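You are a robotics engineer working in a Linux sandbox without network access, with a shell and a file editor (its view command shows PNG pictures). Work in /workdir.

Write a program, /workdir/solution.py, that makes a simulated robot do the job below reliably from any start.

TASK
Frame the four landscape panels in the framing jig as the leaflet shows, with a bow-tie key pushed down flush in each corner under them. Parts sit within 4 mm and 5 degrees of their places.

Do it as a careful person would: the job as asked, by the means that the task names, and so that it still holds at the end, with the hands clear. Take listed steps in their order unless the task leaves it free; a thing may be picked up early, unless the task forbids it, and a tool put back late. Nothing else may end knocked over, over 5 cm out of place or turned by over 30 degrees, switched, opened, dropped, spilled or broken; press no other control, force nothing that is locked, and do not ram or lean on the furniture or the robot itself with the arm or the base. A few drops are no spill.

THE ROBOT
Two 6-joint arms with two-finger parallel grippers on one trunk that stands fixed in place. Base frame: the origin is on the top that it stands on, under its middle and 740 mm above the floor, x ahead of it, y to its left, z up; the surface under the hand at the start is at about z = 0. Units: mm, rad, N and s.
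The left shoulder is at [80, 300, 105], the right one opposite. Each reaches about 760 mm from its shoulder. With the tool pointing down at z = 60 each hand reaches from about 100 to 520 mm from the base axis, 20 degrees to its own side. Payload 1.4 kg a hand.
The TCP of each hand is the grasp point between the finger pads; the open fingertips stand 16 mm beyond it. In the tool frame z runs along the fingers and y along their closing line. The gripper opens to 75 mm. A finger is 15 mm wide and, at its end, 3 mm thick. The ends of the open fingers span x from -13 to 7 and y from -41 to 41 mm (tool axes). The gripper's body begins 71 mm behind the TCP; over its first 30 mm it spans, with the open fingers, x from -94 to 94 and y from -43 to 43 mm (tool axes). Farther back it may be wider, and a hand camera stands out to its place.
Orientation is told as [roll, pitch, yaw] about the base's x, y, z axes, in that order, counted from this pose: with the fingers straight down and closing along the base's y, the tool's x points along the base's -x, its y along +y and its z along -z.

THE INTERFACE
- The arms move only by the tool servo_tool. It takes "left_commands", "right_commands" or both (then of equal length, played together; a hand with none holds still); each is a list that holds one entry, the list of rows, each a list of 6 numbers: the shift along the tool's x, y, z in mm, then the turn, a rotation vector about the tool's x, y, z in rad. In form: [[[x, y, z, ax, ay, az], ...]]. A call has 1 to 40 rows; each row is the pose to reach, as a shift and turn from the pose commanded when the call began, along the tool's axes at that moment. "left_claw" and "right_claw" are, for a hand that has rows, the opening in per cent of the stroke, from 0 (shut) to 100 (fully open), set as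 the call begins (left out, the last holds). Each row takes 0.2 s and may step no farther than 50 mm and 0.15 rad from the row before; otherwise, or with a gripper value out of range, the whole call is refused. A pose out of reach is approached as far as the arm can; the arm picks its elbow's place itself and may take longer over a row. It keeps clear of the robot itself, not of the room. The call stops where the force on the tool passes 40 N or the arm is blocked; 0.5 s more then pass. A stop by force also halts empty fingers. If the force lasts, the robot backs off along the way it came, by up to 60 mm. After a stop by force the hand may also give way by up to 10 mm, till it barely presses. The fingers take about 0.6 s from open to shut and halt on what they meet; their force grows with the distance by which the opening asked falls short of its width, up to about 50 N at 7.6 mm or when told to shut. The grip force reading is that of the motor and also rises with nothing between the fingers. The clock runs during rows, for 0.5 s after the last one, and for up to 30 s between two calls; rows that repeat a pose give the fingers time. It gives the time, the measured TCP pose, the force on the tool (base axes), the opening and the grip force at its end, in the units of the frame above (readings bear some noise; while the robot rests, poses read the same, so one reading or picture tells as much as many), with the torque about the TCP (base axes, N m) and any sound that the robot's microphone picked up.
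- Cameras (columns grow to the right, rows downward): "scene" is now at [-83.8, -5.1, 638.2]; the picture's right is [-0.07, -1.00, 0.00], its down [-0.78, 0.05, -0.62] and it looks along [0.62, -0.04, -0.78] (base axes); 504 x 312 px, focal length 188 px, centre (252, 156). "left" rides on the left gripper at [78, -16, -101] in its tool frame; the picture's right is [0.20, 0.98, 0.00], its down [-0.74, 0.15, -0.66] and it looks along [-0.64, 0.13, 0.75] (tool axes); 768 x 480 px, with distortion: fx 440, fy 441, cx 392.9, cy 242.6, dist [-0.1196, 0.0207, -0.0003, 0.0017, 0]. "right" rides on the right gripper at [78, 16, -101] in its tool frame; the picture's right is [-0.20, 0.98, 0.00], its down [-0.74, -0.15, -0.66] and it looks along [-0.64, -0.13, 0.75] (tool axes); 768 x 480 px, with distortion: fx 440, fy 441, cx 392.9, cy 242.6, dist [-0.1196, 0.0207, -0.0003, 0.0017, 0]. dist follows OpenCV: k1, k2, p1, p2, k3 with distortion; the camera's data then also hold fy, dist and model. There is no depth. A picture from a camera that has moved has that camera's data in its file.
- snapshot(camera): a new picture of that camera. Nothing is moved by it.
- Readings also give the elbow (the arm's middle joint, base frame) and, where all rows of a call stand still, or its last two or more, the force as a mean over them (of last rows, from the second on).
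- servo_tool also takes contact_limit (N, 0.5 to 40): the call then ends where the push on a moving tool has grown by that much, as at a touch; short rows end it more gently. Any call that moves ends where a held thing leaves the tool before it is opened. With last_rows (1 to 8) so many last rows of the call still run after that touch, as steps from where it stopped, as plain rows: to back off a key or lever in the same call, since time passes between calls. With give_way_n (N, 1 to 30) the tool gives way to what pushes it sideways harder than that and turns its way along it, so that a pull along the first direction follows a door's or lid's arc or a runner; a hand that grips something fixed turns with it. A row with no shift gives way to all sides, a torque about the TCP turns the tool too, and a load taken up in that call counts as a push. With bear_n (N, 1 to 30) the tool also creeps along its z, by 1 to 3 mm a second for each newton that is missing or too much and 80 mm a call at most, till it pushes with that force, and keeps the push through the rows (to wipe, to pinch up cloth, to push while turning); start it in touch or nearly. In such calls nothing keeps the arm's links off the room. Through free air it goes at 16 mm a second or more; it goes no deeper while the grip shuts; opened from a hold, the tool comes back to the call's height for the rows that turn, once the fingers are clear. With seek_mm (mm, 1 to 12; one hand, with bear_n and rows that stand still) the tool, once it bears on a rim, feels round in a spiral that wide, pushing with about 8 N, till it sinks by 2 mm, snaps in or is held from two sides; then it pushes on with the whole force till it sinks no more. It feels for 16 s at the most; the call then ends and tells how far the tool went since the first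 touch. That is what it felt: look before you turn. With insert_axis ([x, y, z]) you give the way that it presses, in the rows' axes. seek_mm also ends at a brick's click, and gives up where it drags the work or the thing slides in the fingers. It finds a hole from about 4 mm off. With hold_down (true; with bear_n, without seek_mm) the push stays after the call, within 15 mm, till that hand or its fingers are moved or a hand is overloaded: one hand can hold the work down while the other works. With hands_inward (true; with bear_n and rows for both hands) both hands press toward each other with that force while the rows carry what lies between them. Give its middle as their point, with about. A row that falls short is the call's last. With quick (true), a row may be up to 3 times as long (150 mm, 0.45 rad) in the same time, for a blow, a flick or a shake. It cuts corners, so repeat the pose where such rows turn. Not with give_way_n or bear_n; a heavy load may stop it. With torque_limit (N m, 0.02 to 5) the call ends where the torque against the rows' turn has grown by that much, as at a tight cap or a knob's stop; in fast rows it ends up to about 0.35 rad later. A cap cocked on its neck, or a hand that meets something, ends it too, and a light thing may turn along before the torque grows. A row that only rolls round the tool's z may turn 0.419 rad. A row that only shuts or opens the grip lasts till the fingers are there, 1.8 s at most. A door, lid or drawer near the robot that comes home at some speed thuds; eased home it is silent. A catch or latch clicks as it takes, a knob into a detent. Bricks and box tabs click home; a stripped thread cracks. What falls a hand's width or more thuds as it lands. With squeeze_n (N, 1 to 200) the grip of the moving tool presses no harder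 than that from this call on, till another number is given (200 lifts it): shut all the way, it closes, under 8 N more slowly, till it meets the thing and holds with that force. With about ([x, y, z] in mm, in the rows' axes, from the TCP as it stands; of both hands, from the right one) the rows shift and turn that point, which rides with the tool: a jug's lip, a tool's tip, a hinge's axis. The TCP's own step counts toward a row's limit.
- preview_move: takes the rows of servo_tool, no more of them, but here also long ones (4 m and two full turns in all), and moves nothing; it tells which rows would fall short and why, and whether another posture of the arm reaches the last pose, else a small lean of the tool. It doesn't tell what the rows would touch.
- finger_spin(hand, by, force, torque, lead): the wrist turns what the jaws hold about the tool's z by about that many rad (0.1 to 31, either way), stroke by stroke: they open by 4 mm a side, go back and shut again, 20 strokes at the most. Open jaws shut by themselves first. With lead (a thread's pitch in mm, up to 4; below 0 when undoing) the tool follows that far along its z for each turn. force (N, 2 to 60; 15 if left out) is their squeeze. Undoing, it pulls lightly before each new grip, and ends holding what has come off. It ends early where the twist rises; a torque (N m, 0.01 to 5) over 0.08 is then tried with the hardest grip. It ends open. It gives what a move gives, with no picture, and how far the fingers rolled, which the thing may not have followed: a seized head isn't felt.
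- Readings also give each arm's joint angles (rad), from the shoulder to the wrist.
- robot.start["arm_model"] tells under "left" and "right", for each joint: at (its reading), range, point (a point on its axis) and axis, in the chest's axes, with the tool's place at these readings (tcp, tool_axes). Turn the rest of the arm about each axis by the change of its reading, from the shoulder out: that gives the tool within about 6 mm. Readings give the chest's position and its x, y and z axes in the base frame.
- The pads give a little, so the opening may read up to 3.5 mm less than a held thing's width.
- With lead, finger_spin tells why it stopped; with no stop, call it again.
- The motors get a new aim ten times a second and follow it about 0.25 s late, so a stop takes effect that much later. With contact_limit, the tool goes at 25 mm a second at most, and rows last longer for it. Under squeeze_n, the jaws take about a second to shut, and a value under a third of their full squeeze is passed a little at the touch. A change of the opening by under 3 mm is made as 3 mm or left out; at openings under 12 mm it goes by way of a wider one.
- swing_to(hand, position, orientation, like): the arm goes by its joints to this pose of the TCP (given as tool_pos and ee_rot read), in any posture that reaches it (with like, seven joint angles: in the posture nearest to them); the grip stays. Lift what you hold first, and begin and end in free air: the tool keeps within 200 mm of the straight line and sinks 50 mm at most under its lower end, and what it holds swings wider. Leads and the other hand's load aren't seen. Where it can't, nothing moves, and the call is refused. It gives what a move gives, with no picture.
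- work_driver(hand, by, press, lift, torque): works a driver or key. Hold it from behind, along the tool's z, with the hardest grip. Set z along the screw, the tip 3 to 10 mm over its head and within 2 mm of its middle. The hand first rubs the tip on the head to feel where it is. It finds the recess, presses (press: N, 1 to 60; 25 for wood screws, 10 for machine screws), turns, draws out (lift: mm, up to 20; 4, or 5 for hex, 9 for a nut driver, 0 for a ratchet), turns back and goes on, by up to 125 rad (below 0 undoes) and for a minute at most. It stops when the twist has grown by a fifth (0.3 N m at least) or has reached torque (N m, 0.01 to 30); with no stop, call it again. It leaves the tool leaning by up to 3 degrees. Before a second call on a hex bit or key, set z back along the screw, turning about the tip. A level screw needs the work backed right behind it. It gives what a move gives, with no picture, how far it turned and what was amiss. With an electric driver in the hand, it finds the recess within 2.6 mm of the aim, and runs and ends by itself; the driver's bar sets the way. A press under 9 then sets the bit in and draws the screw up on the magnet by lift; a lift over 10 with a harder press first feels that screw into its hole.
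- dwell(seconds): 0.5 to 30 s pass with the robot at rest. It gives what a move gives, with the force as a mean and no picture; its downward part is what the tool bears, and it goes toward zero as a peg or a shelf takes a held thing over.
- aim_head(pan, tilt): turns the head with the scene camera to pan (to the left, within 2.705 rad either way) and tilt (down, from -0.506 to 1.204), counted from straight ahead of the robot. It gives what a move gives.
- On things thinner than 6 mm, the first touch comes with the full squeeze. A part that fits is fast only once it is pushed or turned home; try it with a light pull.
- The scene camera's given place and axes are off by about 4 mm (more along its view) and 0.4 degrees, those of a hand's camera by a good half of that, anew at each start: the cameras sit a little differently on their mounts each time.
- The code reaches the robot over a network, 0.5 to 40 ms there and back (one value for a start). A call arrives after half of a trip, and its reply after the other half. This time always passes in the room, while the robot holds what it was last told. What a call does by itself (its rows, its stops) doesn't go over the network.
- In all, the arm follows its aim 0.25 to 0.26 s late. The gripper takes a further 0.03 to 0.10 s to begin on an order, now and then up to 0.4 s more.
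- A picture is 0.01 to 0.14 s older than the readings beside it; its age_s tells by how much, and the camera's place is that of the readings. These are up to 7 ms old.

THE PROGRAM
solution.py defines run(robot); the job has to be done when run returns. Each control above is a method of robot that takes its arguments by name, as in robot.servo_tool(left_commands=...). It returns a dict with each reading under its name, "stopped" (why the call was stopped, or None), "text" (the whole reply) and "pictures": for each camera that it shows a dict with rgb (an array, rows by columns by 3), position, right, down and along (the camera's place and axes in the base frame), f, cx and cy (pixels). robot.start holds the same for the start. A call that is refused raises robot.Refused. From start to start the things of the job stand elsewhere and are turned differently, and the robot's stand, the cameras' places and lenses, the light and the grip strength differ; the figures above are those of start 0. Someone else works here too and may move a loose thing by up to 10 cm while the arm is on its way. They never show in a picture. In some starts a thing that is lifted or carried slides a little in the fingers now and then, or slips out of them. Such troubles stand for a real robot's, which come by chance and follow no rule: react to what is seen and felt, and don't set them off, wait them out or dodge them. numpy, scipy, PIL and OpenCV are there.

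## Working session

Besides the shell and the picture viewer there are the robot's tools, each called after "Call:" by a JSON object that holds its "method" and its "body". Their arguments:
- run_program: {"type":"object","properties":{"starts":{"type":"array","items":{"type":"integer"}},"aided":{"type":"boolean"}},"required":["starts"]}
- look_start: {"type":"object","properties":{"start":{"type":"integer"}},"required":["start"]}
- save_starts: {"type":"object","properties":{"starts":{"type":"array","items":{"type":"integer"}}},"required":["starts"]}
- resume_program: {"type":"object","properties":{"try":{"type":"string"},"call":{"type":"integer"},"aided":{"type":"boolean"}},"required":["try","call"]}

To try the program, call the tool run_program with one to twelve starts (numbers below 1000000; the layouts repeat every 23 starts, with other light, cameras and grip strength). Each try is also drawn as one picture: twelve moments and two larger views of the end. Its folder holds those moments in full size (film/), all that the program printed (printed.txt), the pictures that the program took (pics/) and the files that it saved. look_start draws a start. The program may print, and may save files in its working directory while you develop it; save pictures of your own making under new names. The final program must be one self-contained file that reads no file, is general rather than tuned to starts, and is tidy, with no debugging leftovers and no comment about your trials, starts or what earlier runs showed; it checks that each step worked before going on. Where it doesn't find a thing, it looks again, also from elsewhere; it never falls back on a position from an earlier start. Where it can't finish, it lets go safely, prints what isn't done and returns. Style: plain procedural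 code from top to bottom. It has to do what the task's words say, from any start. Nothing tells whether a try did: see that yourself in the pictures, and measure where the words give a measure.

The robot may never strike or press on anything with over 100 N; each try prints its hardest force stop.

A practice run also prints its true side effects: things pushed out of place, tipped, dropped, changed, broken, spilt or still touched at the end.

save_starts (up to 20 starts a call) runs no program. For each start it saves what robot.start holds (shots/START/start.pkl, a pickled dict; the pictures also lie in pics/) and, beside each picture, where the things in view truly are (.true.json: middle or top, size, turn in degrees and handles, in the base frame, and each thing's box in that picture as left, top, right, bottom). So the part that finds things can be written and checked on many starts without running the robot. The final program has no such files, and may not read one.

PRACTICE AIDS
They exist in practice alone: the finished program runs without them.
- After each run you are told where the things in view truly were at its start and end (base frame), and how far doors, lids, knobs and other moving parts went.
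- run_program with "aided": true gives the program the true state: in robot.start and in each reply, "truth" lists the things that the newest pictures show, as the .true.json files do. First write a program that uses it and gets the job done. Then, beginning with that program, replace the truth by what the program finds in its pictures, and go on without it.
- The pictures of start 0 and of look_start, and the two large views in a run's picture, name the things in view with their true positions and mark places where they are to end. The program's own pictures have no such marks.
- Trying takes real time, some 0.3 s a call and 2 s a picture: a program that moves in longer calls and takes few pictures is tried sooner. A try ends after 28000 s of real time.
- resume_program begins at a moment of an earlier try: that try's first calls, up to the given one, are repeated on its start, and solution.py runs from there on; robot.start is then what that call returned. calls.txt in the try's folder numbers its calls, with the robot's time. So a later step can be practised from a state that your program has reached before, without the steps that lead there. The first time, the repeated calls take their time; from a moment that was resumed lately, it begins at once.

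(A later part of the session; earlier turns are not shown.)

```bash
cd /workdir; cat src/s4_move.py src/s7_hands.py
```

```text
# ---------------------------------------------------------------- motion

STICTION = np.radians([0.35, 0.7, 0.55, 0.45, 0.45, 0.4])
STIFFNESS = np.array([80e3, 80e3, 80e3, 10e3, 10e3, 10e3])
TREMBLE = np.radians([0.3, 0.8, -0.7, 0.4, 0.45, 0.4])
SHAKE = np.outer([1.8, -1.65, 1.5, -1.4, 1.3, -1.15, 1.0, -0.9, 0.8, 0], TREMBLE)
CLEAR_HEIGHT = 68.0
KEEP_OUT = planes_of([prism([(52 * np.cos(a), 52 * np.sin(a)) for a in np.arange(8) * np.pi / 4], 0, 700)]
                     + [box(42, 42, 0, 120) + arm_base(hand) for hand in SIDE]
                     + [box(40, 105, 0, 10) + arm_base(hand) for hand in SIDE])
LEAFLET_ZONE = planes_of([np.array([(x + z / 4, y, z) for x in (505, 700) for y in (-540, 0) for z in (0, 300)])])


def lose(hand):
    part, ARMS[hand]['held'] = ARMS[hand]['held'], None
    STATE['lost_at'] = tool_of(hand)[:3, 3]
    forget(part)
    raise Trouble('the %s part has slipped out of the hand' % part['kind'])


def play(robot, hand, rows, width=None, **options):
    """Sends rows of joint angles, split wherever a step would be too long."""
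    arm, poses = ARMS[hand], []
    last = joints_for(hand, arm['command'])
    last = arm['joints'] if last is None else last
    for row in rows:
        for count in range(1, 40):
            steps = [forward(hand, last + (row - last) * (i + 1) / count) for i in range(count)]
            sizes = abs(np.array([np.linalg.norm(change(a, b).reshape(2, 3), axis=1)
                                  for a, b in zip((poses[-1:] or [arm['command']]) + steps, steps)]))
            if (sizes < [46, 0.14]).all():
                break
        poses, last = poses + steps, row
    if width is not None:
        options[hand + '_claw'] = float(np.clip(width / 0.75, 0, 100))
    for first in range(0, len(poses), 40):
        steps = [inverse(arm['command']) @ step for step in poses[first:first + 40]]
        reply = robot.servo_tool(**{hand + '_commands': [[np.r_[step[:3, 3], turn_of(step)].tolist() for step in steps]]}, **options)
        note_reading(reply)
        arm['command'] = poses[first:first + 40][-1]
        if any('hand out of reach' in name for name in reply):
            arm['command'], arm['adrift'] = read_pose(reply, hand), True
            raise Trouble('the %s arm fell short of a pose' % hand)
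        if reply['stopped']:
            arm['command'], arm['adrift'] = read_pose(reply, hand), False
            if 'left the tool' in reply['stopped'] and arm['held'] is not None:
                lose(hand)
            raise Trouble('the %s arm was stopped: %s' % (hand, reply['stopped']))
    return reply


def glide(robot, hand, poses, width=None):
    """Follows the poses, leading each joint by its friction so that it arrives."""
    arm = ARMS[hand]
    joints = np.array([arm['joints']] + [motor_joints(hand, tool) for tool in poses])
    lead = STICTION * np.tanh(np.diff(joints, axis=0) / np.radians(0.08))
    return play(robot, hand, joints[1:] + lead + arm['lag'], width)


def straight(start, end, step=10.0):
    delta = change(start, end)
    count = int(max(np.linalg.norm(delta[:3]) / step, np.linalg.norm(delta[3:]) * 300 / step)) + 1
    return [moved(start, delta[:3] * i / count, delta[3:] * i / count) for i in range(1, count + 1)]


def slide(robot, hand, end, step=10.0, width=None):
    return glide(robot, hand, straight(tool_of(hand), end, step), width)


def tips_of(tool):
    return apply(tool, [0, 0, FINGER_TIP])


def settle(robot, hand, tool, within=1.0, tries=3):
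    """Shakes the joints out of their friction at a pose in free air, and learns how far they sag there."""
    arm, target = ARMS[hand], motor_joints(hand, tool)
    approach = [motor_joints(hand, step) + arm['lag'] for step in straight(tool_of(hand), tool, 15)[:-1]]
    for gain in (0.7, 0.5, 0.4, 0.4, 0.4)[:tries]:
        play(robot, hand, approach + list(target + arm['lag'] + SHAKE))
        approach = []
        arm['lag'] = np.clip(arm['lag'] + gain * (target - arm['joints']), -0.05, 0.05)
        if np.linalg.norm(tips_of(tool) - tips_of(tool_of(hand))) < within:
            break


def strain_for(hand, force):
    """How far the joints must be led for the fingertips to push with this force."""
    tool, points, axes = chain(hand, ARMS[hand]['joints'])
    return np.cross(axes, tips_of(tool) - points) @ force / STIFFNESS


def ease(robot, hand, poses, force=(0, 0, 0)):
    """Follows poses in touch with something, trembling so that neither the joints nor the parts stick."""
    rows = np.array([motor_joints(hand, tool) for tool in poses])
    lead = np.clip(np.diff(rows, axis=0, prepend=rows[:1]), -STICTION, STICTION)
    rows += ARMS[hand]['lag'] + strain_for(hand, np.array(force, float))
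    tremble = np.outer(1.35 * (-1.0) ** np.arange(len(rows), 0, -1), TREMBLE)
    play(robot, hand, np.r_[rows + lead + tremble, rows[-1] + SHAKE[4:]])


def set_fingers(robot, hand, width):
    """Opens or shuts the fingers without moving the arm."""
    for _ in range(2):
        reply = robot.servo_tool(**{hand + '_commands': [[[0.0] * 6] * 3], hand + '_claw': float(np.clip(width / 0.75, 0, 100))})
        note_reading(reply)
        if abs(ARMS[hand]['width'] - width) < 2 or ARMS[hand]['squeeze'] > 20:
            break


def raised(tool, height):
    return moved(tool, UP * height)


def hand_points(width):
    """Points all over the fingers and the underside of the gripper and its camera, in the tool frame."""
    z = np.array([FINGER_TIP, 12, 9, 6, 2, -2, -7, -13, -20, -30, -42, -55])[:, None]
    back = np.interp(-z, [-14, 12.7, 55], [-5.8, -29.4, -65.5])
    thick = np.interp(-z, [-14, 12.7, 55], [2.9, 7.6, 25])
    share = np.linspace(0, 1, 5)
    x = 6.3 + (back - 6.3) * share
    finger = [np.stack(np.broadcast_arrays(x, side * (width / 2 + y), z), -1).reshape(-1, 3)
              for side in (1, -1) for y in (0, thick + (3 - thick) * share)]
    body = [(x, y, -71 if x < 40 else -84) for x in np.linspace(-94, 94, 11) for y in np.linspace(-43, 43, 5)]
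    return np.vstack(finger + [body])


def load_points(kind, grip):
    edges = SHAPES[kind]['edges']
    return apply(grip, np.vstack([np.linspace(a, b, int(np.linalg.norm(b - a) / 20) + 2) for a, b in edges]))


def obstacles(*ignored):
    groups = [placed_planes(thing['shape'], thing['pose']) for thing in resting() if all(thing is not other for other in ignored)]
    return stack_planes(groups + [KEEP_OUT, np.array([[[0, 0, 1, 0.0]]])])


def clearance(planes, points):
    middle = points.mean(0)
    near = (planes[..., :3] @ middle + planes[..., 3]).max(1) < np.linalg.norm(points - middle, axis=1).max() + 30
    return gap_to(planes[near], points).min() if near.any() else 30.0


def hover_over(hand, tool, load=None):
    """The pose above this one at which the hand and its load clear everything, leaning out if the reach is short."""
    points = hand_points(40) if load is None else np.r_[hand_points(40), load]
    outward = tool[:3, 3] - arm_base(hand)
    axis = np.cross(outward, UP) / np.hypot(*outward[:2])
    for lean in (0, 0.1, 0.2, 0.3):
        leaning = moved(tool, twist=axis * lean, about=apply(tool, [0, 0, FINGER_TIP]))
        hover = raised(leaning, max(CLEAR_HEIGHT - apply(leaning, points)[:, 2].min(), 0))
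        if reserve(hand, hover) > 0.05:
            return hover
    return None


def sweep(hand, start, end, tuck, rise):
    """Poses around the arm's base from one pose to another, the wrist drawn in and lifted on the way."""
    ends = []
    for tool in (start, end):
        wrist = wrist_of(tool) - arm_base(hand)
        azimuth = np.arctan2(wrist[1], wrist[0])
        yaw = azimuth + wrap(yaw_of(tool[:3, :3] @ DOWNWARD) - azimuth)
        ends.append(np.r_[np.hypot(*wrist[:2]), azimuth, yaw, tool[2, 3], turn_of(turn(-UP * yaw) @ tool[:3, :3] @ DOWNWARD)])
    first, last = ends
    stops = [first, last]
    if tuck or rise:
        stops[1:1] = [np.r_[min(stop[0], tuck or 999), stop[1:3], stop[3] + rise, stop[4:]] for stop in ends]
    poses = []
    for a, b in zip(stops, stops[1:]):
        count = int(max(abs(b - a) / [40, 40 / (max(a[0], b[0]) + 70), 0.14, 40, 0.12, 0.12, 0.12])) + 1
        for radius, azimuth, yaw, z, *lean in np.linspace(a, b, count + 1)[1:] if abs(b - a).max() > 1e-6 else []:
            tool = pose(rotation=turn(UP * yaw) @ turn(lean) @ DOWNWARD)
            wrist = arm_base(hand) + [radius * np.cos(azimuth), radius * np.sin(azimuth), 0]
            poses.append(pose(np.r_[(wrist - wrist_of(tool))[:2], z], tool[:3, :3]))
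    return poses or [end]


def load_of(hand):
    held = ARMS[hand]['held']
    return None if held is None else load_points(held['kind'], held['grip'])


def rise(robot, hand):
    """Lifts the hand straight up until it and its load clear everything."""
    tool, load = tool_of(hand), load_of(hand)
    hover = hover_over(hand, tool, load)
    if hover is None:
        hover = next((step for step in (raised(tool, z) for z in (50, 35, 20, 10)) if reserve(hand, step) > 0), tool)
    if distance(tool, hover) > 8:
        slide(robot, hand, hover, 14)


def travel(robot, hand, goal, width=None):
    """Takes the hand to a pose above everything, by the first way that is free."""
    arm = ARMS[hand]
    for other in SIDE:
        if other != hand and not ARMS[other]['parked'] and distance(goal, parking_pose(hand)) > 1:
            park(robot, other)
    rise(robot, hand)
    arm['local'], arm['parked'] = np.eye(4), False
    load, planes, best = load_of(hand), stack_planes([obstacles(), LEAFLET_ZONE]), None
    points = hand_points(75)[::3] if load is None else np.r_[hand_points(40)[::3], load]
    for tuck, lift in ((0, 0), (0, 20), (330, 20), (270, 25), (220, 25), (270, 60), (200, 70)):
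        poses = sweep(hand, tool_of(hand), goal, tuck, lift)
        margins = [reserve(hand, tool) for tool in poses]
        if min(margins) > min(0.015, margins[0]) - 1e-6:
            room = min([clearance(planes, apply(tool, points)) for tool in poses[1:-2]] + [18, 150 * min(margins[2:-2], default=1)])
            if best is None or room > best[0] + 2:
                best = room, poses
            if room >= 18:
                break
    if best is None:
        raise Trouble('there is no way for the %s arm' % hand)
    glide(robot, hand, best[1], width)
    if arm['adrift']:
        regain_command(robot, hand)


def regain_command(robot, hand):
    """After a move that fell short the commanded pose is not known, so it is set anew where the hand is."""
    arm = ARMS[hand]
    tool = forward(hand, arm['joints'])
    angles = Rotation.from_matrix(tool[:3, :3] @ DOWNWARD).as_euler('xyz')
    note_reading(robot.swing_to(hand=hand, position=tool[:3, 3].tolist(), orientation=angles.tolist(),
                                like=np.insert(arm['joints'], 2, 0).tolist()))
    arm.update(command=tool, adrift=False, lag=np.zeros(6))


def parking_pose(hand):
    azimuth = 1.8 * SIDE[hand]
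    return tool_pose(arm_base(hand) + [330 * np.cos(azimuth), 330 * np.sin(azimuth), 135], azimuth)


def park(robot, hand):
    """Swings the arm out to its side, clear of the work and of the head camera's view."""
    travel(robot, hand, parking_pose(hand), None if ARMS[hand]['held'] else 75)
    ARMS[hand]['parked'] = True


def vantage(hand, point, farthest=340, aside=0.0):
    """A tool pose from which the hand's camera looks down on a point, as steeply as the reach allows."""
    point, points = np.r_[point[:2], 10], hand_points(75)
    offset = point - arm_base(hand)
    for far, pitch in itertools.product(range(farthest, 150, -30), np.arange(0.7, -0.45, -0.1)):
        tool = tool_pose([0, 0, 0], np.arctan2(offset[1], offset[0]) + aside, pitch)
        camera = tool @ camera_mount(hand)
        tool = moved(tool, point - apply(camera, [0, -0.1 * far, far]))
        if (reserve(hand, tool) > 0.12 and apply(tool, points)[:, 2].min() > CLEAR_HEIGHT - 8
                and (wrist_of(tool) - arm_base(hand))[:2] @ offset[:2] > 120 * np.hypot(*offset[:2])
                and clearance(np.r_[KEEP_OUT], apply(tool, points)) > 15):
            return tool
    return None


# ---------------------------------------------------------------- picking up and putting down

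def held_pose(hand):
    return tool_of(hand) @ ARMS[hand]['held']['grip']


def tool_for(hand, frame):
    return frame @ inverse(ARMS[hand]['held']['grip'])


def hover_for(hand, tool):
    hover = hover_over(hand, tool, load_of(hand))
    if hover is None:
        raise Trouble('the %s hand cannot get over its aim' % hand)
    return hover


def approach(robot, plan):
    """Brings the open hand over the part and looks at it. Tells whether it lies as the plan supposed."""
    hand, part, grip = plan['hand'], plan['part'], plan['option']['grip']
    before = part['pose']
    travel(robot, hand, hover_for(hand, before @ plan['alias'] @ inverse(grip)), max(plan['opening'], 50))
    view = look(robot, hand, part)
    if not part['seen']:
        forget(part)
        review(view)
        STATE['lost_at'] = before[:3, 3]
        return False
    x, y, z = part['pose'][:3, 3]
    floor = min(floor_at(apply(part['pose'], part['shape']['corners'])), key=lambda height: abs(height - z))
    if part['kind'] == 'key' and tilt_of(part['pose']) < 0.15 and abs(z - floor) < 4:
        put(part, level(x, y, floor, yaw_of(part['pose'])), [2, 2, 0.1, 0.002, 0.002, 0.04])
    shift = change(before, part['pose'])
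    return np.linalg.norm(shift[:3]) < 15 and np.linalg.norm(shift[3:]) < 0.2


def close_on(robot, hand, part, option, alias=np.eye(4)):
    """Shuts the fingers on a part that has just been seen between them."""
    arm, tips = ARMS[hand], np.array([0, 0, FINGER_TIP])
    opening, error = arm['width'], inverse(tool_of(hand)) @ part['pose'] @ alias @ inverse(option['grip'])
    set_fingers(robot, hand, 0)
    if not option['span'] - 5 < arm['width'] < option['span'] + 1.5:
        set_fingers(robot, hand, opening)
        loosen(part, [4, 4, 1, 0.03, 0.03, 0.1])
        raise Trouble('the grip on the %s part missed' % part['kind'])
    part['grip'] = moved(option['grip'], (apply(error, tips) - tips) * [1, 0, 1], turn_of(error) * [0, 1, 0], tips)
    arm['held'], part['span'], part['placed'] = part, option['span'], False


def pick(robot, plan):
    hand, part, option = plan['hand'], plan['part'], plan['option']
    undo = plan['alias'] @ inverse(option['grip'])
    rise_by = apply(part['pose'], part['shape']['corners'])[:, 2].max() - tips_of(part['pose'] @ undo)[2] + 11
    slide(robot, hand, raised(part['pose'] @ undo, rise_by + 3), 15, plan['opening'])
    for _ in range(3):
        settle(robot, hand, raised(part['pose'] @ undo, rise_by), 1.2, 2)
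        look(robot, hand, part)
        if not part['seen']:
            raise Trouble('the %s part cannot be seen from close by' % part['kind'])
        if distance(tool_of(hand), raised(part['pose'] @ undo, rise_by)) < 2.2:
            break
    slide(robot, hand, part['pose'] @ undo, 7)
    if part['kind'] == 'key':
        settle(robot, hand, part['pose'] @ undo, 0.7, 2)
    look(robot, hand, part)
    close_on(robot, hand, part, option, plan['alias'])
    rise(robot, hand)
    check_hold(robot, hand)


def check_hold(robot, hand):
    if ARMS[hand]['width'] < 3:
        lose(hand)
    return look(robot, hand)


def release(robot, hand, spare=7):
    arm = ARMS[hand]
    part = arm['held']
    put(part, held_pose(hand), [1.5, 1.5, 1, 0.02, 0.02, 0.02])
    set_fingers(robot, hand, part['span'] + spare)
    arm['held'] = None
    return part


def set_down(robot, hand, goal, askew=np.eye(4)):
    """Leaves the held part on the table or a board."""
    travel(robot, hand, hover_for(hand, tool_for(hand, goal @ askew)))
    check_hold(robot, hand)
    settle(robot, hand, tool_for(hand, raised(goal @ askew, 10)), 2, 2)
    slide(robot, hand, tool_for(hand, raised(goal @ askew, -1.0)), 5)
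    part = release(robot, hand, 9)
    put(part, goal, [4, 4, 1, 0.03, 0.03, 0.08])
    rise(robot, hand)
    review(look(robot, hand, part))


def line_up_over(robot, hand, aim, within):
    """Brings the held part to the pose that aim() gives, to within these distances along its x and y."""
    for _ in range(3):
        settle(robot, hand, tool_for(hand, aim()), min(within))
        check_hold(robot, hand)
        miss = abs(change(np.eye(4), inverse(aim()) @ held_pose(hand)))
        if (miss[:2] < within).all() and miss[2] < 2.5 and miss[5] < 0.015:
            break


def put_aside(robot, hand):
    """Leaves the held part at a free place, or else where it came from."""
    part = ARMS[hand]['held']
    way = [(hand, dict(grip=part['grip'], span=part['span'], cost=0))]
    places = sorted(free_places(part), key=lambda frame: distance(frame, held_pose(hand)))
    set_down(robot, hand, next((frame for frame in places if ways_at(part, frame, False, way)), part['pose']))


def recover(robot):
    """After a mishap: both hands up and empty, with nothing dropped from a height."""
    for hand, arm in ARMS.items():
        for attempt in range(3):
            try:
                if arm['held'] is not None and attempt == 2:
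                    slide(robot, hand, raised(tool_of(hand), PLATE_TOP - held_pose(hand)[2, 3]), 5)
                    release(robot, hand)
                rise(robot, hand)
                if arm['held'] is not None:
                    check_hold(robot, hand)
                    put_aside(robot, hand)
                break
            except (Trouble, robot.Refused) as trouble:
                print(trouble)
```

```bash
cd /workdir; cat src/s8_task.py src/s6_find.py
```

```text
# ---------------------------------------------------------------- the three kinds of joint

def jostled():
    """Work on the frame may have shifted the rails between their blocks."""
    for rail in resting(*RAIL_HALF):
        loosen(rail, DRIFT * 0.8 * rail['placed'])


def seat_rail(robot, hand, place, option):
    """Lowers the rail between the blocks, sets it against its stops and centres it along them.

    A long rail comes down well inside the blocks. A short one comes down outside the long rails and is drawn in to their mitres."""
    kind = ARMS[hand]['held']['kind']

    def at(along, inward, height):
        return jig()['pose'] @ place @ pose([along, inward, height])

    def path(step, *stops):
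        tools = [tool_of(hand)] + [tool_for(hand, at(*stop)) for stop in stops]
        return [tool for a, b in zip(tools, tools[1:]) for tool in straight(a, b, step)]
    start, top = (4, 22) if kind == 'long' else (-4, 44)
    for attempt in range(3):
        inward, swing = (4 if kind == 'long' else 1) + 2.5 * attempt, 2.5 * attempt
        line_up_over(robot, hand, lambda: at(0, start, top), (1.4, 1.7))
        glide(robot, hand, path(7, (0, start, 17)))
        ease(robot, hand, path(2.5, (0, inward, 15), (swing, inward, 11), (-swing, inward, 7), (0, inward, 1.5)), -1.5 * UP)
        jostled()
        check_hold(robot, hand)
        height = offset_of(held_pose(hand), place)[2]
        if height < 5:
            break
        start -= 2.5 * (height > 15.5)
        slide(robot, hand, raised(tool_of(hand), max(top - height, 3)), 7)
    else:
        raise Trouble('the %s rail does not go down between the blocks' % kind)
    for _ in range(4):
        ease(robot, hand, path(1.5, (0, -1, 1.5)), -0.8 * at(0, 0, 0)[:3, 1])
        ease(robot, hand, path(1.5, (0, -1, -1.5)), -0.8 * at(0, 0, 0)[:3, 1])
        jostled()
        rail = release(robot, hand, 20)
        look(robot, hand, rail)
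        miss = offset_of(rail['pose'], place)
        if not rail['seen'] or abs(miss[0]) < 0.5 and abs(miss[1]) + 100 * abs(miss[5]) < 1.0:
            break
        close_on(robot, hand, rail, option)
    if ARMS[hand]['held'] is not None:
        release(robot, hand, 20)
    return rail


def seat_of(place):
    """Where the two notches of a corner meet, going by the rails as they were last seen."""
    nominal, halves = jig()['pose'] @ place, []
    for rail in resting(*RAIL_HALF):
        inset = NOTCH_AT / 2 ** 0.5
        ends = apply(rail['pose'], [(end * (RAIL_HALF[rail['kind']] - inset), inset - 24, LEDGE_TOP - KEY_TOP) for end in (1, -1)])
        halves += [end for end in ends if np.linalg.norm(end - nominal[:3, 3]) < 8]
    return pose(np.mean(halves, axis=0), nominal[:3, :3]) if len(halves) == 2 else nominal


def insert_key(robot, hand, place):
    """Dips one corner of the key into the long rail's notch, slides it into the notch's corner, rights it and lowers it."""
    key, side = ARMS[hand]['held'], side_of(place)

    def at(*entry):
        return seat_of(place) @ key_entry(side, *entry)

    def path(rows, start, end):
        return [tool_for(hand, at(*step)) for step in np.linspace(start, end, rows + 1)[1:]]

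    def height():
        return (inverse(seat_of(place)) @ held_pose(hand))[2, 3]
    outward = seat_of(place)[:3, :3] @ unit([side, -1, 0])
    for inset in (3, 2, 4, 3):
        over, dipped = (-inset, KEY_TOP + 3, 1), (-inset, KEY_TOP - 2.5, 1)
        cornered, righted = (1, KEY_TOP - 2.5, 1), (0.5, KEY_TOP - 4.5, 0)
        line_up_over(robot, hand, lambda: at(*over), (1.3, 1.5))
        ease(robot, hand, path(4, over, dipped), -1.2 * UP)
        ease(robot, hand, path(4, dipped, cornered), 2 * outward - 1.2 * UP)
        ease(robot, hand, path(7, cornered, righted), outward - 3 * UP)
        jostled()
        for force, swing in ((2, 0), (4, 2), (8, 3)):
            low = max(height() - 2.5, KEY_HOLD)
            stops = [seat_of(place) @ pose([0, swing * step, low]) for step in (1, 1, -1, -1, 0, 0)[-6 if swing else -2:]]
            ease(robot, hand, [tool_for(hand, stop) for stop in stops], -force * UP)
            check_hold(robot, hand)
            if height() < KEY_HOLD + 2.5:
                return release(robot, hand, 6)
            if height() > KEY_TOP - 3 and swing:
                break
        ray = key['grip'][:3, 3] - ARMS[hand]['mount'][:3, 3]
        key['grip'] = moved(key['grip'], ray * np.clip(KEY_TOP - height(), -2, 2) / (tool_of(hand)[2, :3] @ ray))
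        slide(robot, hand, raised(tool_of(hand), 8), 4)
    raise Trouble('the key does not go into its notches')


def seat_key(robot, hand, place, option):
    """Puts the key in, then pushes on its top with the fingertips until they are level with the ledge."""
    key = insert_key(robot, hand, place)
    put(key, seat_of(place), [0.2, 0.2, 0.2, 0.005, 0.005, 0.005])

    def above():
        tips = apply(tool_of(hand), [(x, 0, FINGER_TIP - 0.7) for x in (-5.8, 6.1)])
        return np.average(tips, axis=0, weights=np.exp(tips[0, 2] - tips[:, 2])) - apply(seat_of(place), KEY_TOP * UP)
    flush = moved(tool_of(hand), -above())
    slide(robot, hand, raised(flush, 11), 4)
    set_fingers(robot, hand, 13)
    for force in (0, 0, 0, 3, 8, 14, 20, 26):
        ease(robot, hand, [raised(flush, max(above()[2] - 4, 0))] * 2, -force * UP)
        if force:
            look(robot, hand)
            if above()[2] < 1.3:
                return key
    forget(key)
    STATE['lost_at'] = key['pose'][:3, 3]
    raise Trouble('the key does not go down flush')


def seat_panel(robot, hand, place, option):
    """Lowers the panel onto the pointed pegs, which centre it."""
    def at(height):
        return jig()['pose'] @ place @ pose([0, 0, height])
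    for _ in range(3):
        line_up_over(robot, hand, lambda: at(20), (1.0, 1.0))
        ease(robot, hand, straight(tool_of(hand), tool_for(hand, at(-2.5)), 3))
        check_hold(robot, hand)
        if offset_of(held_pose(hand), place)[2] < 3:
            return release(robot, hand, 7)
        slide(robot, hand, raised(tool_of(hand), 12), 4)
    raise Trouble('the panel does not go down on its pegs')


# ---------------------------------------------------------------- the job

ORDER = ('long', 'short', 'key') + PANEL_ORDER


def find(robot, kind):
    """Looks for a part where it was last, then with the head camera, then all over the table, each time from another side."""
    def found():
        return any(not part['placed'] for part in resting(kind))
    STATE['searches'] = STATE.get('searches', 0) + 1
    point, aside = STATE.pop('lost_at', None), (0.6, 0, -0.6)[STATE['searches'] % 3]
    for hand in [] if point is None else sorted(SIDE, key=lambda hand: np.linalg.norm(point - arm_base(hand))):
        if not found():
            inspect(robot, hand, point, 280, aside)
    if not found() and kind != 'key':
        survey(robot)
    for hand, spot in LOOKOUTS:
        if not found():
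            inspect(robot, hand, spot, 340, aside)
    if not found():
        raise Trouble('no %s part can be found' % kind)


def advance(robot, kind):
    """Makes one move of a part of this kind: to its place, or to where it can be taken better."""
    if all(part['placed'] for part in resting(kind)):
        find(robot, kind)
    taken = [part['place'] for part in resting(kind) if part['placed']]
    places = [place for place in places_for(kind) if all(distance(place, other) > 20 for other in taken)]
    goals = [raised(jig()['pose'] @ place, KEY_RELEASE if kind == 'key' else 0) for place in places]
    loose = [part for part in resting(kind) if not part['placed']]
    plan = plan_move(loose, goals)
    if plan is None:
        STATE['lost_at'], STATE['daring'] = loose[0]['pose'][:3, 3], STATE['daring'] + 1
        for part in loose:
            forget(part)
        raise Trouble('there is no way to move the %s part as it seems to lie' % kind)
    hand, undo = plan['hand'], inverse(plan['option']['grip'])
    STATE['aim'] = hand, plan['part']['pose'] @ plan['alias'] @ undo
    if not approach(robot, plan):
        return
    pick(robot, plan)
    askew = plan['option'].get('askew', np.eye(4))
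    STATE.update(aim=(hand, plan['goal'] @ askew @ undo), daring=0)
    if not plan['final']:
        set_down(robot, hand, plan['goal'], askew)
        return
    place = min(places, key=lambda place: distance(jig()['pose'] @ place, plan['goal']))
    travel(robot, hand, hover_for(hand, tool_for(hand, plan['goal'])))
    check_hold(robot, hand)
    part = (seat_rail if kind in RAIL_HALF else seat_key if kind == 'key' else seat_panel)(robot, hand, place, plan['option'])
    part['placed'], part['place'] = True, place
    rise(robot, hand)
    set_fingers(robot, hand, 75)
    look(robot, hand, part)
    if kind != 'key':
        confirm(robot, hand, part)


def sits_right(part):
    miss = offset_of(part['pose'], part['place'])
    reach = np.ptp(part['shape']['corners'], axis=0).max() / 2
    limit = 1.6 if part['kind'] in RAIL_HALF else 3
    return part['seen'] and abs(miss[:2]).max() < limit and abs(miss[5]) * reach < limit and abs(miss[2]) < 3 and tilt_of(part['pose']) < 0.06


def confirm(robot, hand, part):
    """A part that does not seem to sit right is looked at again from higher up, and counts as loose if it is so."""
    for aside in (0, 0.6):
        tool = vantage(hand, part['pose'][:3, 3], 280, aside)
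        if sits_right(part) or tool is None:
            return
        loosen(part, [3, 3, 2, 0.03, 0.03, 0.03])
        part['placed'] = False
        travel(robot, hand, tool, 75)
        look(robot, hand, part)
        part['placed'] = sits_right(part)


def seated(kind):
    return sum(part['placed'] for part in resting(kind))


def bring(robot, kind):
    """Seats all parts of this kind, trying anew after whatever goes wrong."""
    for _ in range(8 + 6 * COUNTS[kind]):
        STATE['aim'] = None
        try:
            if seated(kind) < COUNTS[kind]:
                advance(robot, kind)
        except (Trouble, robot.Refused) as trouble:
            print(trouble)
            STATE['failed'] += [STATE['aim']] if STATE['aim'] else []
            recover(robot)
    if seated(kind) < COUNTS[kind]:
        raise Trouble('the %s parts could not all be placed' % kind)


def prepare(robot):
    """Finds the cameras' places on the hands, then the parts, learning the arms' errors on the way."""
    for hand in SIDE:
        park(robot, hand)
        calibrate_mount(robot, hand)
    for pan, tilt in ((-0.17, 1.02), (0.0, 0.9), (-0.4, 1.0)):
        if missing('jig'):
            survey(robot, pan, tilt)
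    if missing('jig'):
        raise Trouble('the jig cannot be found')
    for hand, spot in LOOKOUTS:
        try:
            inspect(robot, hand, spot)
        except (Trouble, robot.Refused) as trouble:
            print(trouble)
            recover(robot)
    STATE['surveyed'] = True


def run(robot):
    begin(robot)
    try:
        prepare(robot)
        for kind in ORDER:
            bring(robot, kind)
    except (Trouble, robot.Refused) as trouble:
        print(trouble)
        recover(robot)
    for hand in SIDE:
        try:
            park(robot, hand)
        except (Trouble, robot.Refused) as trouble:
            print(trouble)
    undone = ['%d x %s' % (COUNTS[kind] - seated(kind), kind) for kind in ORDER if seated(kind) < COUNTS[kind]]
    print('Not placed: ' + ', '.join(undone) if undone else 'The frame is finished.')


# ---------------------------------------------------------------- finding the parts

COUNTS = dict(jig=1, yellow=1, blue=1, green=1, orange=1, long=2, short=2, board=2, key=4)
LEAST_MERIT = dict(jig=0.15, board=0.12, key=0.3)
LOOKOUTS = [('left', (310, -150)), ('left', (330, 60)), ('left', (330, 260)), ('left', (200, 270)), ('left', (180, 60)),
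            ('right', (310, -150)), ('right', (130, -90)), ('right', (330, -420)), ('right', (330, -570)), ('right', (120, -540))]


def missing(kind):
    return COUNTS[kind] - sum(thing['kind'] == kind for thing in THINGS)


def search(view, kind, farthest):
    """Level poses anywhere in the work area at which the picture has the colours of this kind of part."""
    shape = SHAPES[kind]
    size = np.ptp(shape['corners'], axis=0).max()
    step = np.clip(size / 22, 4, 12)
    nodes = np.array([(x, y, 0.0) for x in np.arange(*WORK_AREA[:2], step) for y in np.arange(*WORK_AREA[2:], step)])
    nodes = nodes[np.linalg.norm(nodes - view['pose'][:3, 3], axis=1) < farthest]
    if kind not in SUPPORTS:
        nodes[:, 2] = floor_at(nodes) if resting('board') else BOARD_TOP
    tiles = (nodes[:, 0] // 200 * 50 + nodes[:, 1] // 200).astype(int)
    period = np.pi if kind in SUPPORTS + ('key',) else 2 * np.pi
    spacing = period / np.ceil(period / min(0.8, 3 * step / size))
    probes, found = np.linspace(0, len(shape['inside']) - 1, 16).astype(int), []
    for yaw in np.arange(0, period - 1e-6, spacing):
        cells = cell_of(view, project(view, (apply(level(0, 0, 0, yaw), shape['inside'][probes]) + nodes[:, None]).astype(np.float32))[0])
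        alike = np.stack([likeness(view, shape['colours'][tint])[cells[:, i]] for i, tint in enumerate(shape['inside_tint'][probes])], 1)
        seen = view['open'].ravel()[cells]
        likely = (alike * seen).sum(1) / (seen.sum(1) + 3) > 0.27
        for tile in np.unique(tiles[likely]):
            shifts = nodes[likely & (tiles == tile)]
            middle = shifts.mean(0)
            match, share = colour_match(view, shape, level(*middle, yaw), shifts - middle)
            merit = match * np.sqrt(np.minimum(share + 0.3, 1))
            found += [(merit[i], level(*shifts[i], yaw)) for i in np.argsort(-merit)[:40 if kind == 'key' else 2]]
    tried = []
    for merit, frame in sorted(found, key=lambda entry: -entry[0]):
        if len(tried) < 9 and merit > 0.1 and not any(
                distance(frame, other) < max(size / 5, 20) and (kind == 'key' or abs(wrap(yaw_of(frame) - yaw_of(other))) < 0.6) for other in tried):
            tried.append(frame)
    return [scan(view, shape, frame, 1.5 * step, spacing) for frame in tried]


def leaning(kind, frame, rotation):
    """The part turned about its middle, with its lowest corner on the floor there."""
    corners = SHAPES[kind]['corners']
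    middle = apply(frame, [0, 0, corners[:, 2].max() / 2])
    frame = moved(frame, twist=turn_of(frame[:3, :3] @ rotation @ frame[:3, :3].T), about=middle)
    corners = apply(frame, corners)
    return raised(frame, (floor_at(corners) - corners[:, 2]).min(initial=99, where=corners[:, 2] < corners[:, 2].min() + 1))


def key_poses(view, frame):
    """How a key that shows at this spot can lie: flat on any face, or leaning over the edge of a board."""
    eye, middle, corners = view['pose'][:3, 3], apply(frame, KEY_TOP / 2 * UP), SHAPES['key']['corners'] - KEY_TOP / 2 * UP

    def along_ray(height):
        return eye + (middle - eye) * (height - eye[2]) / (middle[2] - eye[2])
    leans, trials = [np.zeros(3)], []
    for board in resting('board'):
        local = apply(inverse(board['pose']), along_ray(12.5))[:2]
        beyond = abs(local) - board['shape']['corners'].max(0)[:2]
        if -5 < beyond.max() < 15:
            outward = board['pose'][:3, beyond.argmax()] * np.sign(local[beyond.argmax()])
            leans += [np.cross(UP, outward) * angle for angle in (0.45, 0.72)]
    for lean, face, yaw in itertools.product(leans, np.pi / 2 * np.eye(3)[[2, 0, 1]], np.arange(12) * np.pi / 12):
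        rotation = turn(lean) @ turn(UP * yaw) @ turn(face)
        for floor in [0] if lean.any() else [0, BOARD_TOP, PLATE_TOP]:
            centre = along_ray(floor - (corners @ rotation.T)[:, 2].min())
            under, near = (floor_at(centre + size * corners @ rotation.T).max() for size in (0.7, 0.4))
            if (not face[1] if lean.any() else under < floor + 1 and near > floor - 1):
                trials.append((int(lean.any()), pose(centre, rotation) @ pose(-KEY_TOP / 2 * UP)))
    return trials or [(0, frame)]


def examine(view, kind, frame, closely):
    """The part as it best fits the picture about this pose; seen closely, it may also lean or lie on its side."""
    shape, trials = SHAPES[kind], [(0, frame)]
    if closely and kind == 'key':
        trials = key_poses(view, frame)
    elif closely and kind in RAIL_HALF:
        trials += [(1, leaning(kind, frame, turn(twist))) for twist in ([0.3, 0, 0], [-0.3, 0, 0], [0.15, 0, 0], [-0.15, 0, 0], [0, 0.07, 0], [0, -0.07, 0])]
    shifts, ranked, results = grid(4, 2), [], []
    for lean, trial in trials:
        match = colour_match(view, shape, trial, shifts)[0]
        ranked.append((match.max() - 0.03 * lean, lean, moved(trial, shifts[match.argmax()])))
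    for _, lean, trial in sorted(ranked, key=lambda entry: -entry[0])[:10]:
        size = np.ptp(shape['corners'], axis=0)
        give = np.r_[4, 4, 0.5 + 2 * lean, [(0.003, 3 / size[1])[lean]] * 2, max(4 / size.max(), 0.04)]
        thing = dict(kind=kind, shape=shape, pose=trial)
        fit_alone(view, thing, give, reaches=(6, 4, 3, 3, 2, 2) if closely else (3, 2, 2, 1.5))
        match, share = (value[0] for value in colour_match(view, shape, thing['pose'], np.zeros((1, 3))))
        fit = 1.7 * thing['agreement'] ** 1.5 if kind == 'key' else 0.4 + thing['agreement']
        results.append((match * np.sqrt(min(share + 0.3, 1)) * fit * (1 - 0.1 * lean), share, thing['pose']))
    return max(results, key=lambda entry: entry[0])


def upright(kind, frame):
    """A key is alike either way up; this is the pose with its top upward."""
    if kind == 'key' and frame[2, 2] < 0:
        return frame @ pose([0, 0, KEY_TOP], turn([np.pi, 0, 0]))
    return frame


def candidates(view, kinds, closely):
    """Kinds and poses worth examining. What looks like one kind of rail may be the other, or lie the other way round."""
    found = sorted(((kind,) + entry for kind in kinds for entry in search(view, kind, 480 if closely else 2000)), key=lambda entry: -entry[2])
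    if kinds[0] not in RAIL_HALF:
        return found[:4 if closely and kinds[0] != 'key' else 7]
    seeds, chosen = [], []
    for kind, frame, match in found:
        if match > 0.35 and len(seeds) < 5 and all(distance(frame, seed) > 65 for seed in seeds):
            seeds.append(frame)
            variants = [(other,) + scan(view, SHAPES[other], frame @ level(along, 0, 0, flip), 24, 0.08)
                        for other, flip in itertools.product(kinds, (0, np.pi))
                        for along in {end * (RAIL_HALF[kind] - RAIL_HALF[other]) for end in (1, -1)}]
            chosen += sorted(variants, key=lambda entry: -entry[2])[:3]
    return chosen


def adopt(view, kinds, closely):
    """Adds the parts of these kinds that the picture shows and that are not known yet."""
    found = [(kind,) + examine(view, kind, frame, closely) for kind, frame, _ in candidates(view, kinds, closely)]
    for kind, merit, share, frame in sorted(found, key=lambda entry: -entry[1]):
        body = apply(frame, SHAPES[kind]['inside'])
        overlap = max([(gap_to(placed_planes(other['shape'], other['pose']), body) < 2).mean() for other in resting()
                       if (other['kind'] == 'board') == (kind == 'board')] + [0])
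        if merit < LEAST_MERIT.get(kind, 0.5) or overlap > 0.25 or share < (0.6 if closely else 0.2):
            continue
        if not missing(kind):
            weakest = min(resting(kind), key=lambda other: other['merit'])
            if kind != 'key' or weakest['placed'] or weakest['merit'] > merit - 0.05:
                continue
            forget(weakest)
        tilt = 0.0005 if kind in SUPPORTS else 0.15 if kind == 'key' and abs(frame[2, :3]).max() < 0.99 else 0.04
        spread, height = 7 if closely else 15, 0.05 if kind in SUPPORTS else 1.0 if kind == 'key' else 2.5
        thing = add_thing(kind, upright(kind, frame), [spread, spread, height, tilt, tilt, 0.1 if kind == 'key' else 0.04])
        thing.update(merit=merit, seen=closely)
        if kind != 'board':
            cover(view, solids_of(thing), 1)


def take_stock(view, closely):
    """Adds whatever the picture shows of the parts that are not known."""
    view = dict(view)
    for thing in resting():
        if thing['kind'] != 'board':
            cover(view, solids_of(thing)[thing['kind'] == 'jig' and not missing('board'):], 1)
    for kinds in [('jig',)] + [(kind,) for kind in PANEL_ORDER] + [tuple(RAIL_HALF), ('board',), ('key',)]:
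        doubtful = kinds[0] == 'key' and any(key['merit'] < 0.45 for key in resting('key'))
        if (doubtful or any(map(missing, kinds))) and (kinds[0] not in SUPPORTS if closely else kinds[0] != 'key'):
            adopt(view, kinds, closely)


def survey(robot, pan=-0.17, tilt=1.02):
    """Finds the larger parts with the head camera."""
    for hand in SIDE:
        if not ARMS[hand]['parked']:
            park(robot, hand)
    note_reading(robot.aim_head(pan=pan, tilt=tilt))
    take_stock(scene_view(robot.snapshot(camera='scene')['pictures']['scene']), False)


def review(view):
    """Forgets the parts that should show in this picture and do not, and finds those that are not known."""
    for thing in resting():
        near = np.linalg.norm(middle_of(thing) - view['pose'][:3, 3]) < 400
        if thing['kind'] not in SUPPORTS and not thing['seen'] and not thing['placed'] and near and match_of(view, thing)[1] > 0.7:
            forget(thing)
    take_stock(view, True)


def inspect(robot, hand, point, farthest=340, aside=0.0):
    tool = vantage(hand, point, farthest, aside)
    if tool is not None:
        travel(robot, hand, tool, 75)
        review(look(robot, hand))
```

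```bash
cd /workdir; cat dev/t35.py; cat dev/ev.py; cat dev/log.sh; ls shots
```

```text
exec(open('/workdir/dev/d2.py').read())
# offline plans on true poses
import time
def world(s):
    st=pickle.load(open(f'/workdir/shots/{s}/start.pkl','rb'))
    class R: start=st
    begin(R); d={}
    for c in ['scene','left','right']:
        for t in json.load(open(f'/workdir/shots/{s}/pics/000_{c}.true.json'))['things']: d[(t['name'],tuple(t['centre']))]=t
    ts=true_things(list(d.values()))
    for t in ts:
        if t['kind']=='board' : t['pose']=t['pose']@level(0,0,0,0); t['pose'][2,3]=0
    for t in sorted(ts,key=lambda t:t['kind']!='board'):
        P=t['pose']; h=SHAPES[t['kind']]['corners'][:,2].max()/2; c=P[:3,3]+h*UP
        if t['kind']=='key' and (10<c[2]<15): t['tilt']=t['tilt'] or 40
        if 2<t['tilt']<80:
            b=min(resting('board'),key=lambda b:distance(b['pose'],P));l=apply(inverse(b['pose']),c)[:2];be=abs(l)-b['shape']['corners'].max(0)[:2]
            n=b['pose'][:3,be.argmax()]*np.sign(l[be.argmax()]);P=moved(P,twist=np.cross(UP,n)*np.radians(t['tilt']),about=c)
        elif 80<t['tilt']<100: P=moved(P,twist=P[:3,0]*np.pi/2,about=c)
        add_thing(t['kind'],P,np.ones(6)).update(tilt=t['tilt'],seen=True,merit=1)
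if __name__=='__main__':
  for s in map(int,sys.argv[1:]):
    world(s);out=[];t0=time.time()
    for kind in ORDER:
        for k in range(12):
            loose=[p for p in resting(kind) if not p['placed']]
            if not loose: break
            taken=[p['place'] for p in resting(kind) if p['placed']]
            places=[p for p in places_for(kind) if all(distance(p,o)>20 for o in taken)]
            goals=[raised(jig()['pose']@p,KEY_RELEASE if kind=='key' else 0) for p in places]
            plan=plan_move(loose,goals)
            if plan is None:
                STATE['daring']+=1
                if STATE['daring']>3:
                    out.append('NOWAY:'+str([(p['kind'],p['pose'][:2,3].round().tolist(),p['tilt']) for p in loose]));STATE['daring']=0
                    for p in loose: forget(p)
                continue
            p=plan['part'];tool=p['pose']@plan['alias']@inverse(plan['option']['grip'])
            if plan['cost']>2 or STATE['daring']: out.append('%s(%.0f,%.0f,t%d)%s%s c%.1f r%.2f%s'%(kind[:2],*p['pose'][:2,3],p['tilt'],plan['hand'][0].upper(),'' if plan['final'] else '>(%.0f,%.0f)'%tuple(plan['goal'][:2,3]),plan['cost'],reserve(plan['hand'],tool),' D%d'%STATE['daring'] if STATE['daring'] else ''))
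            STATE['daring']=0;p['pose']=plan['goal'];p['tilt']=0
            if plan['final']:
                p['placed']=True;p['place']=min(places,key=lambda q:distance(jig()['pose']@q,plan['goal']));p['pose']=jig()['pose']@p['place']
    print(s,'%.0fs'%(time.time()-t0),' | '.join(out),flush=True)
import sys,re,glob
for r in sys.argv[1:]:
  for f in sorted(glob.glob('/workdir/runs/%s*/dbg.txt'%r)):
    out=[];
    for l in open(f):
        p=l.split()
        if len(p)<2: continue
        if p[1]=='PLAN':
            m=re.match(r'\s*(\S+) PLAN (\w+) \[\s*(-?\d+)\.\s+(-?\d+)\.\] (\w+) (\w+) \[\s*(-?\d+)\.\s+(-?\d+)\.\] pitch (\d+) cost (\S+)',l)
            t,k,x,y,h,fin,gx,gy,pi,c=m.groups()
            e='%d:%s(%s,%s)%s%s%s'%(float(t),k[:2],x,y,h[0].upper(),pi,'' if fin=='final' else '>relay')
        elif p[1]=='DONE': e='=%s#%s'%(p[3],p[5])
        elif p[1]=='STOP': e='STOP' if 'left the tool' not in l else ''
        elif p[1]=='PRINT':
            s=' '.join(p[2:])
            for a,b in [('no way to move','NOWAY'),('slipped','SLIP'),('between the blocks','NODOWN'),('into its notches','NOTCH'),('missed','MISS'),('crashed','CRASH'),('cannot be seen','UNSEEN'),('can be found','NOTFOUND'),('flush','FLUSH'),('pegs','PEGS'),('finished','FINISHED')]:
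                if a in s: s=b
            e='!'+s[:70]
        else: continue
        if not e: continue
        if out and out[-1][0]==e: out[-1][1]+=1
        else: out.append([e,1])
    print(f.split('/')[3], ' '.join(e+('x%d'%n if n>1 else '') for e,n in out)[:int(__import__('os').environ.get('W',900))])
#!/bin/bash
# usage: log.sh RUN [from_t] [to_t]
cat /workdir/runs/$1*/dbg.txt | awk -v a=${2:-0} -v b=${3:-99999} '$1>=a && $1<=b' | sed -E 's/loc\[[^]]*\] //; s/(ye|bl|gr|or|bo)[01]\.[0-9]+ ?//g; s/ (ji|lo|sh)[01]\.[0-9]+//g; s/ +/ /g' | cut -c1-${W:-170}
0
1
10
11
12
13
14
15
16
17
18
19
2
20
21
22
3
4
5
6
7
8
9
```

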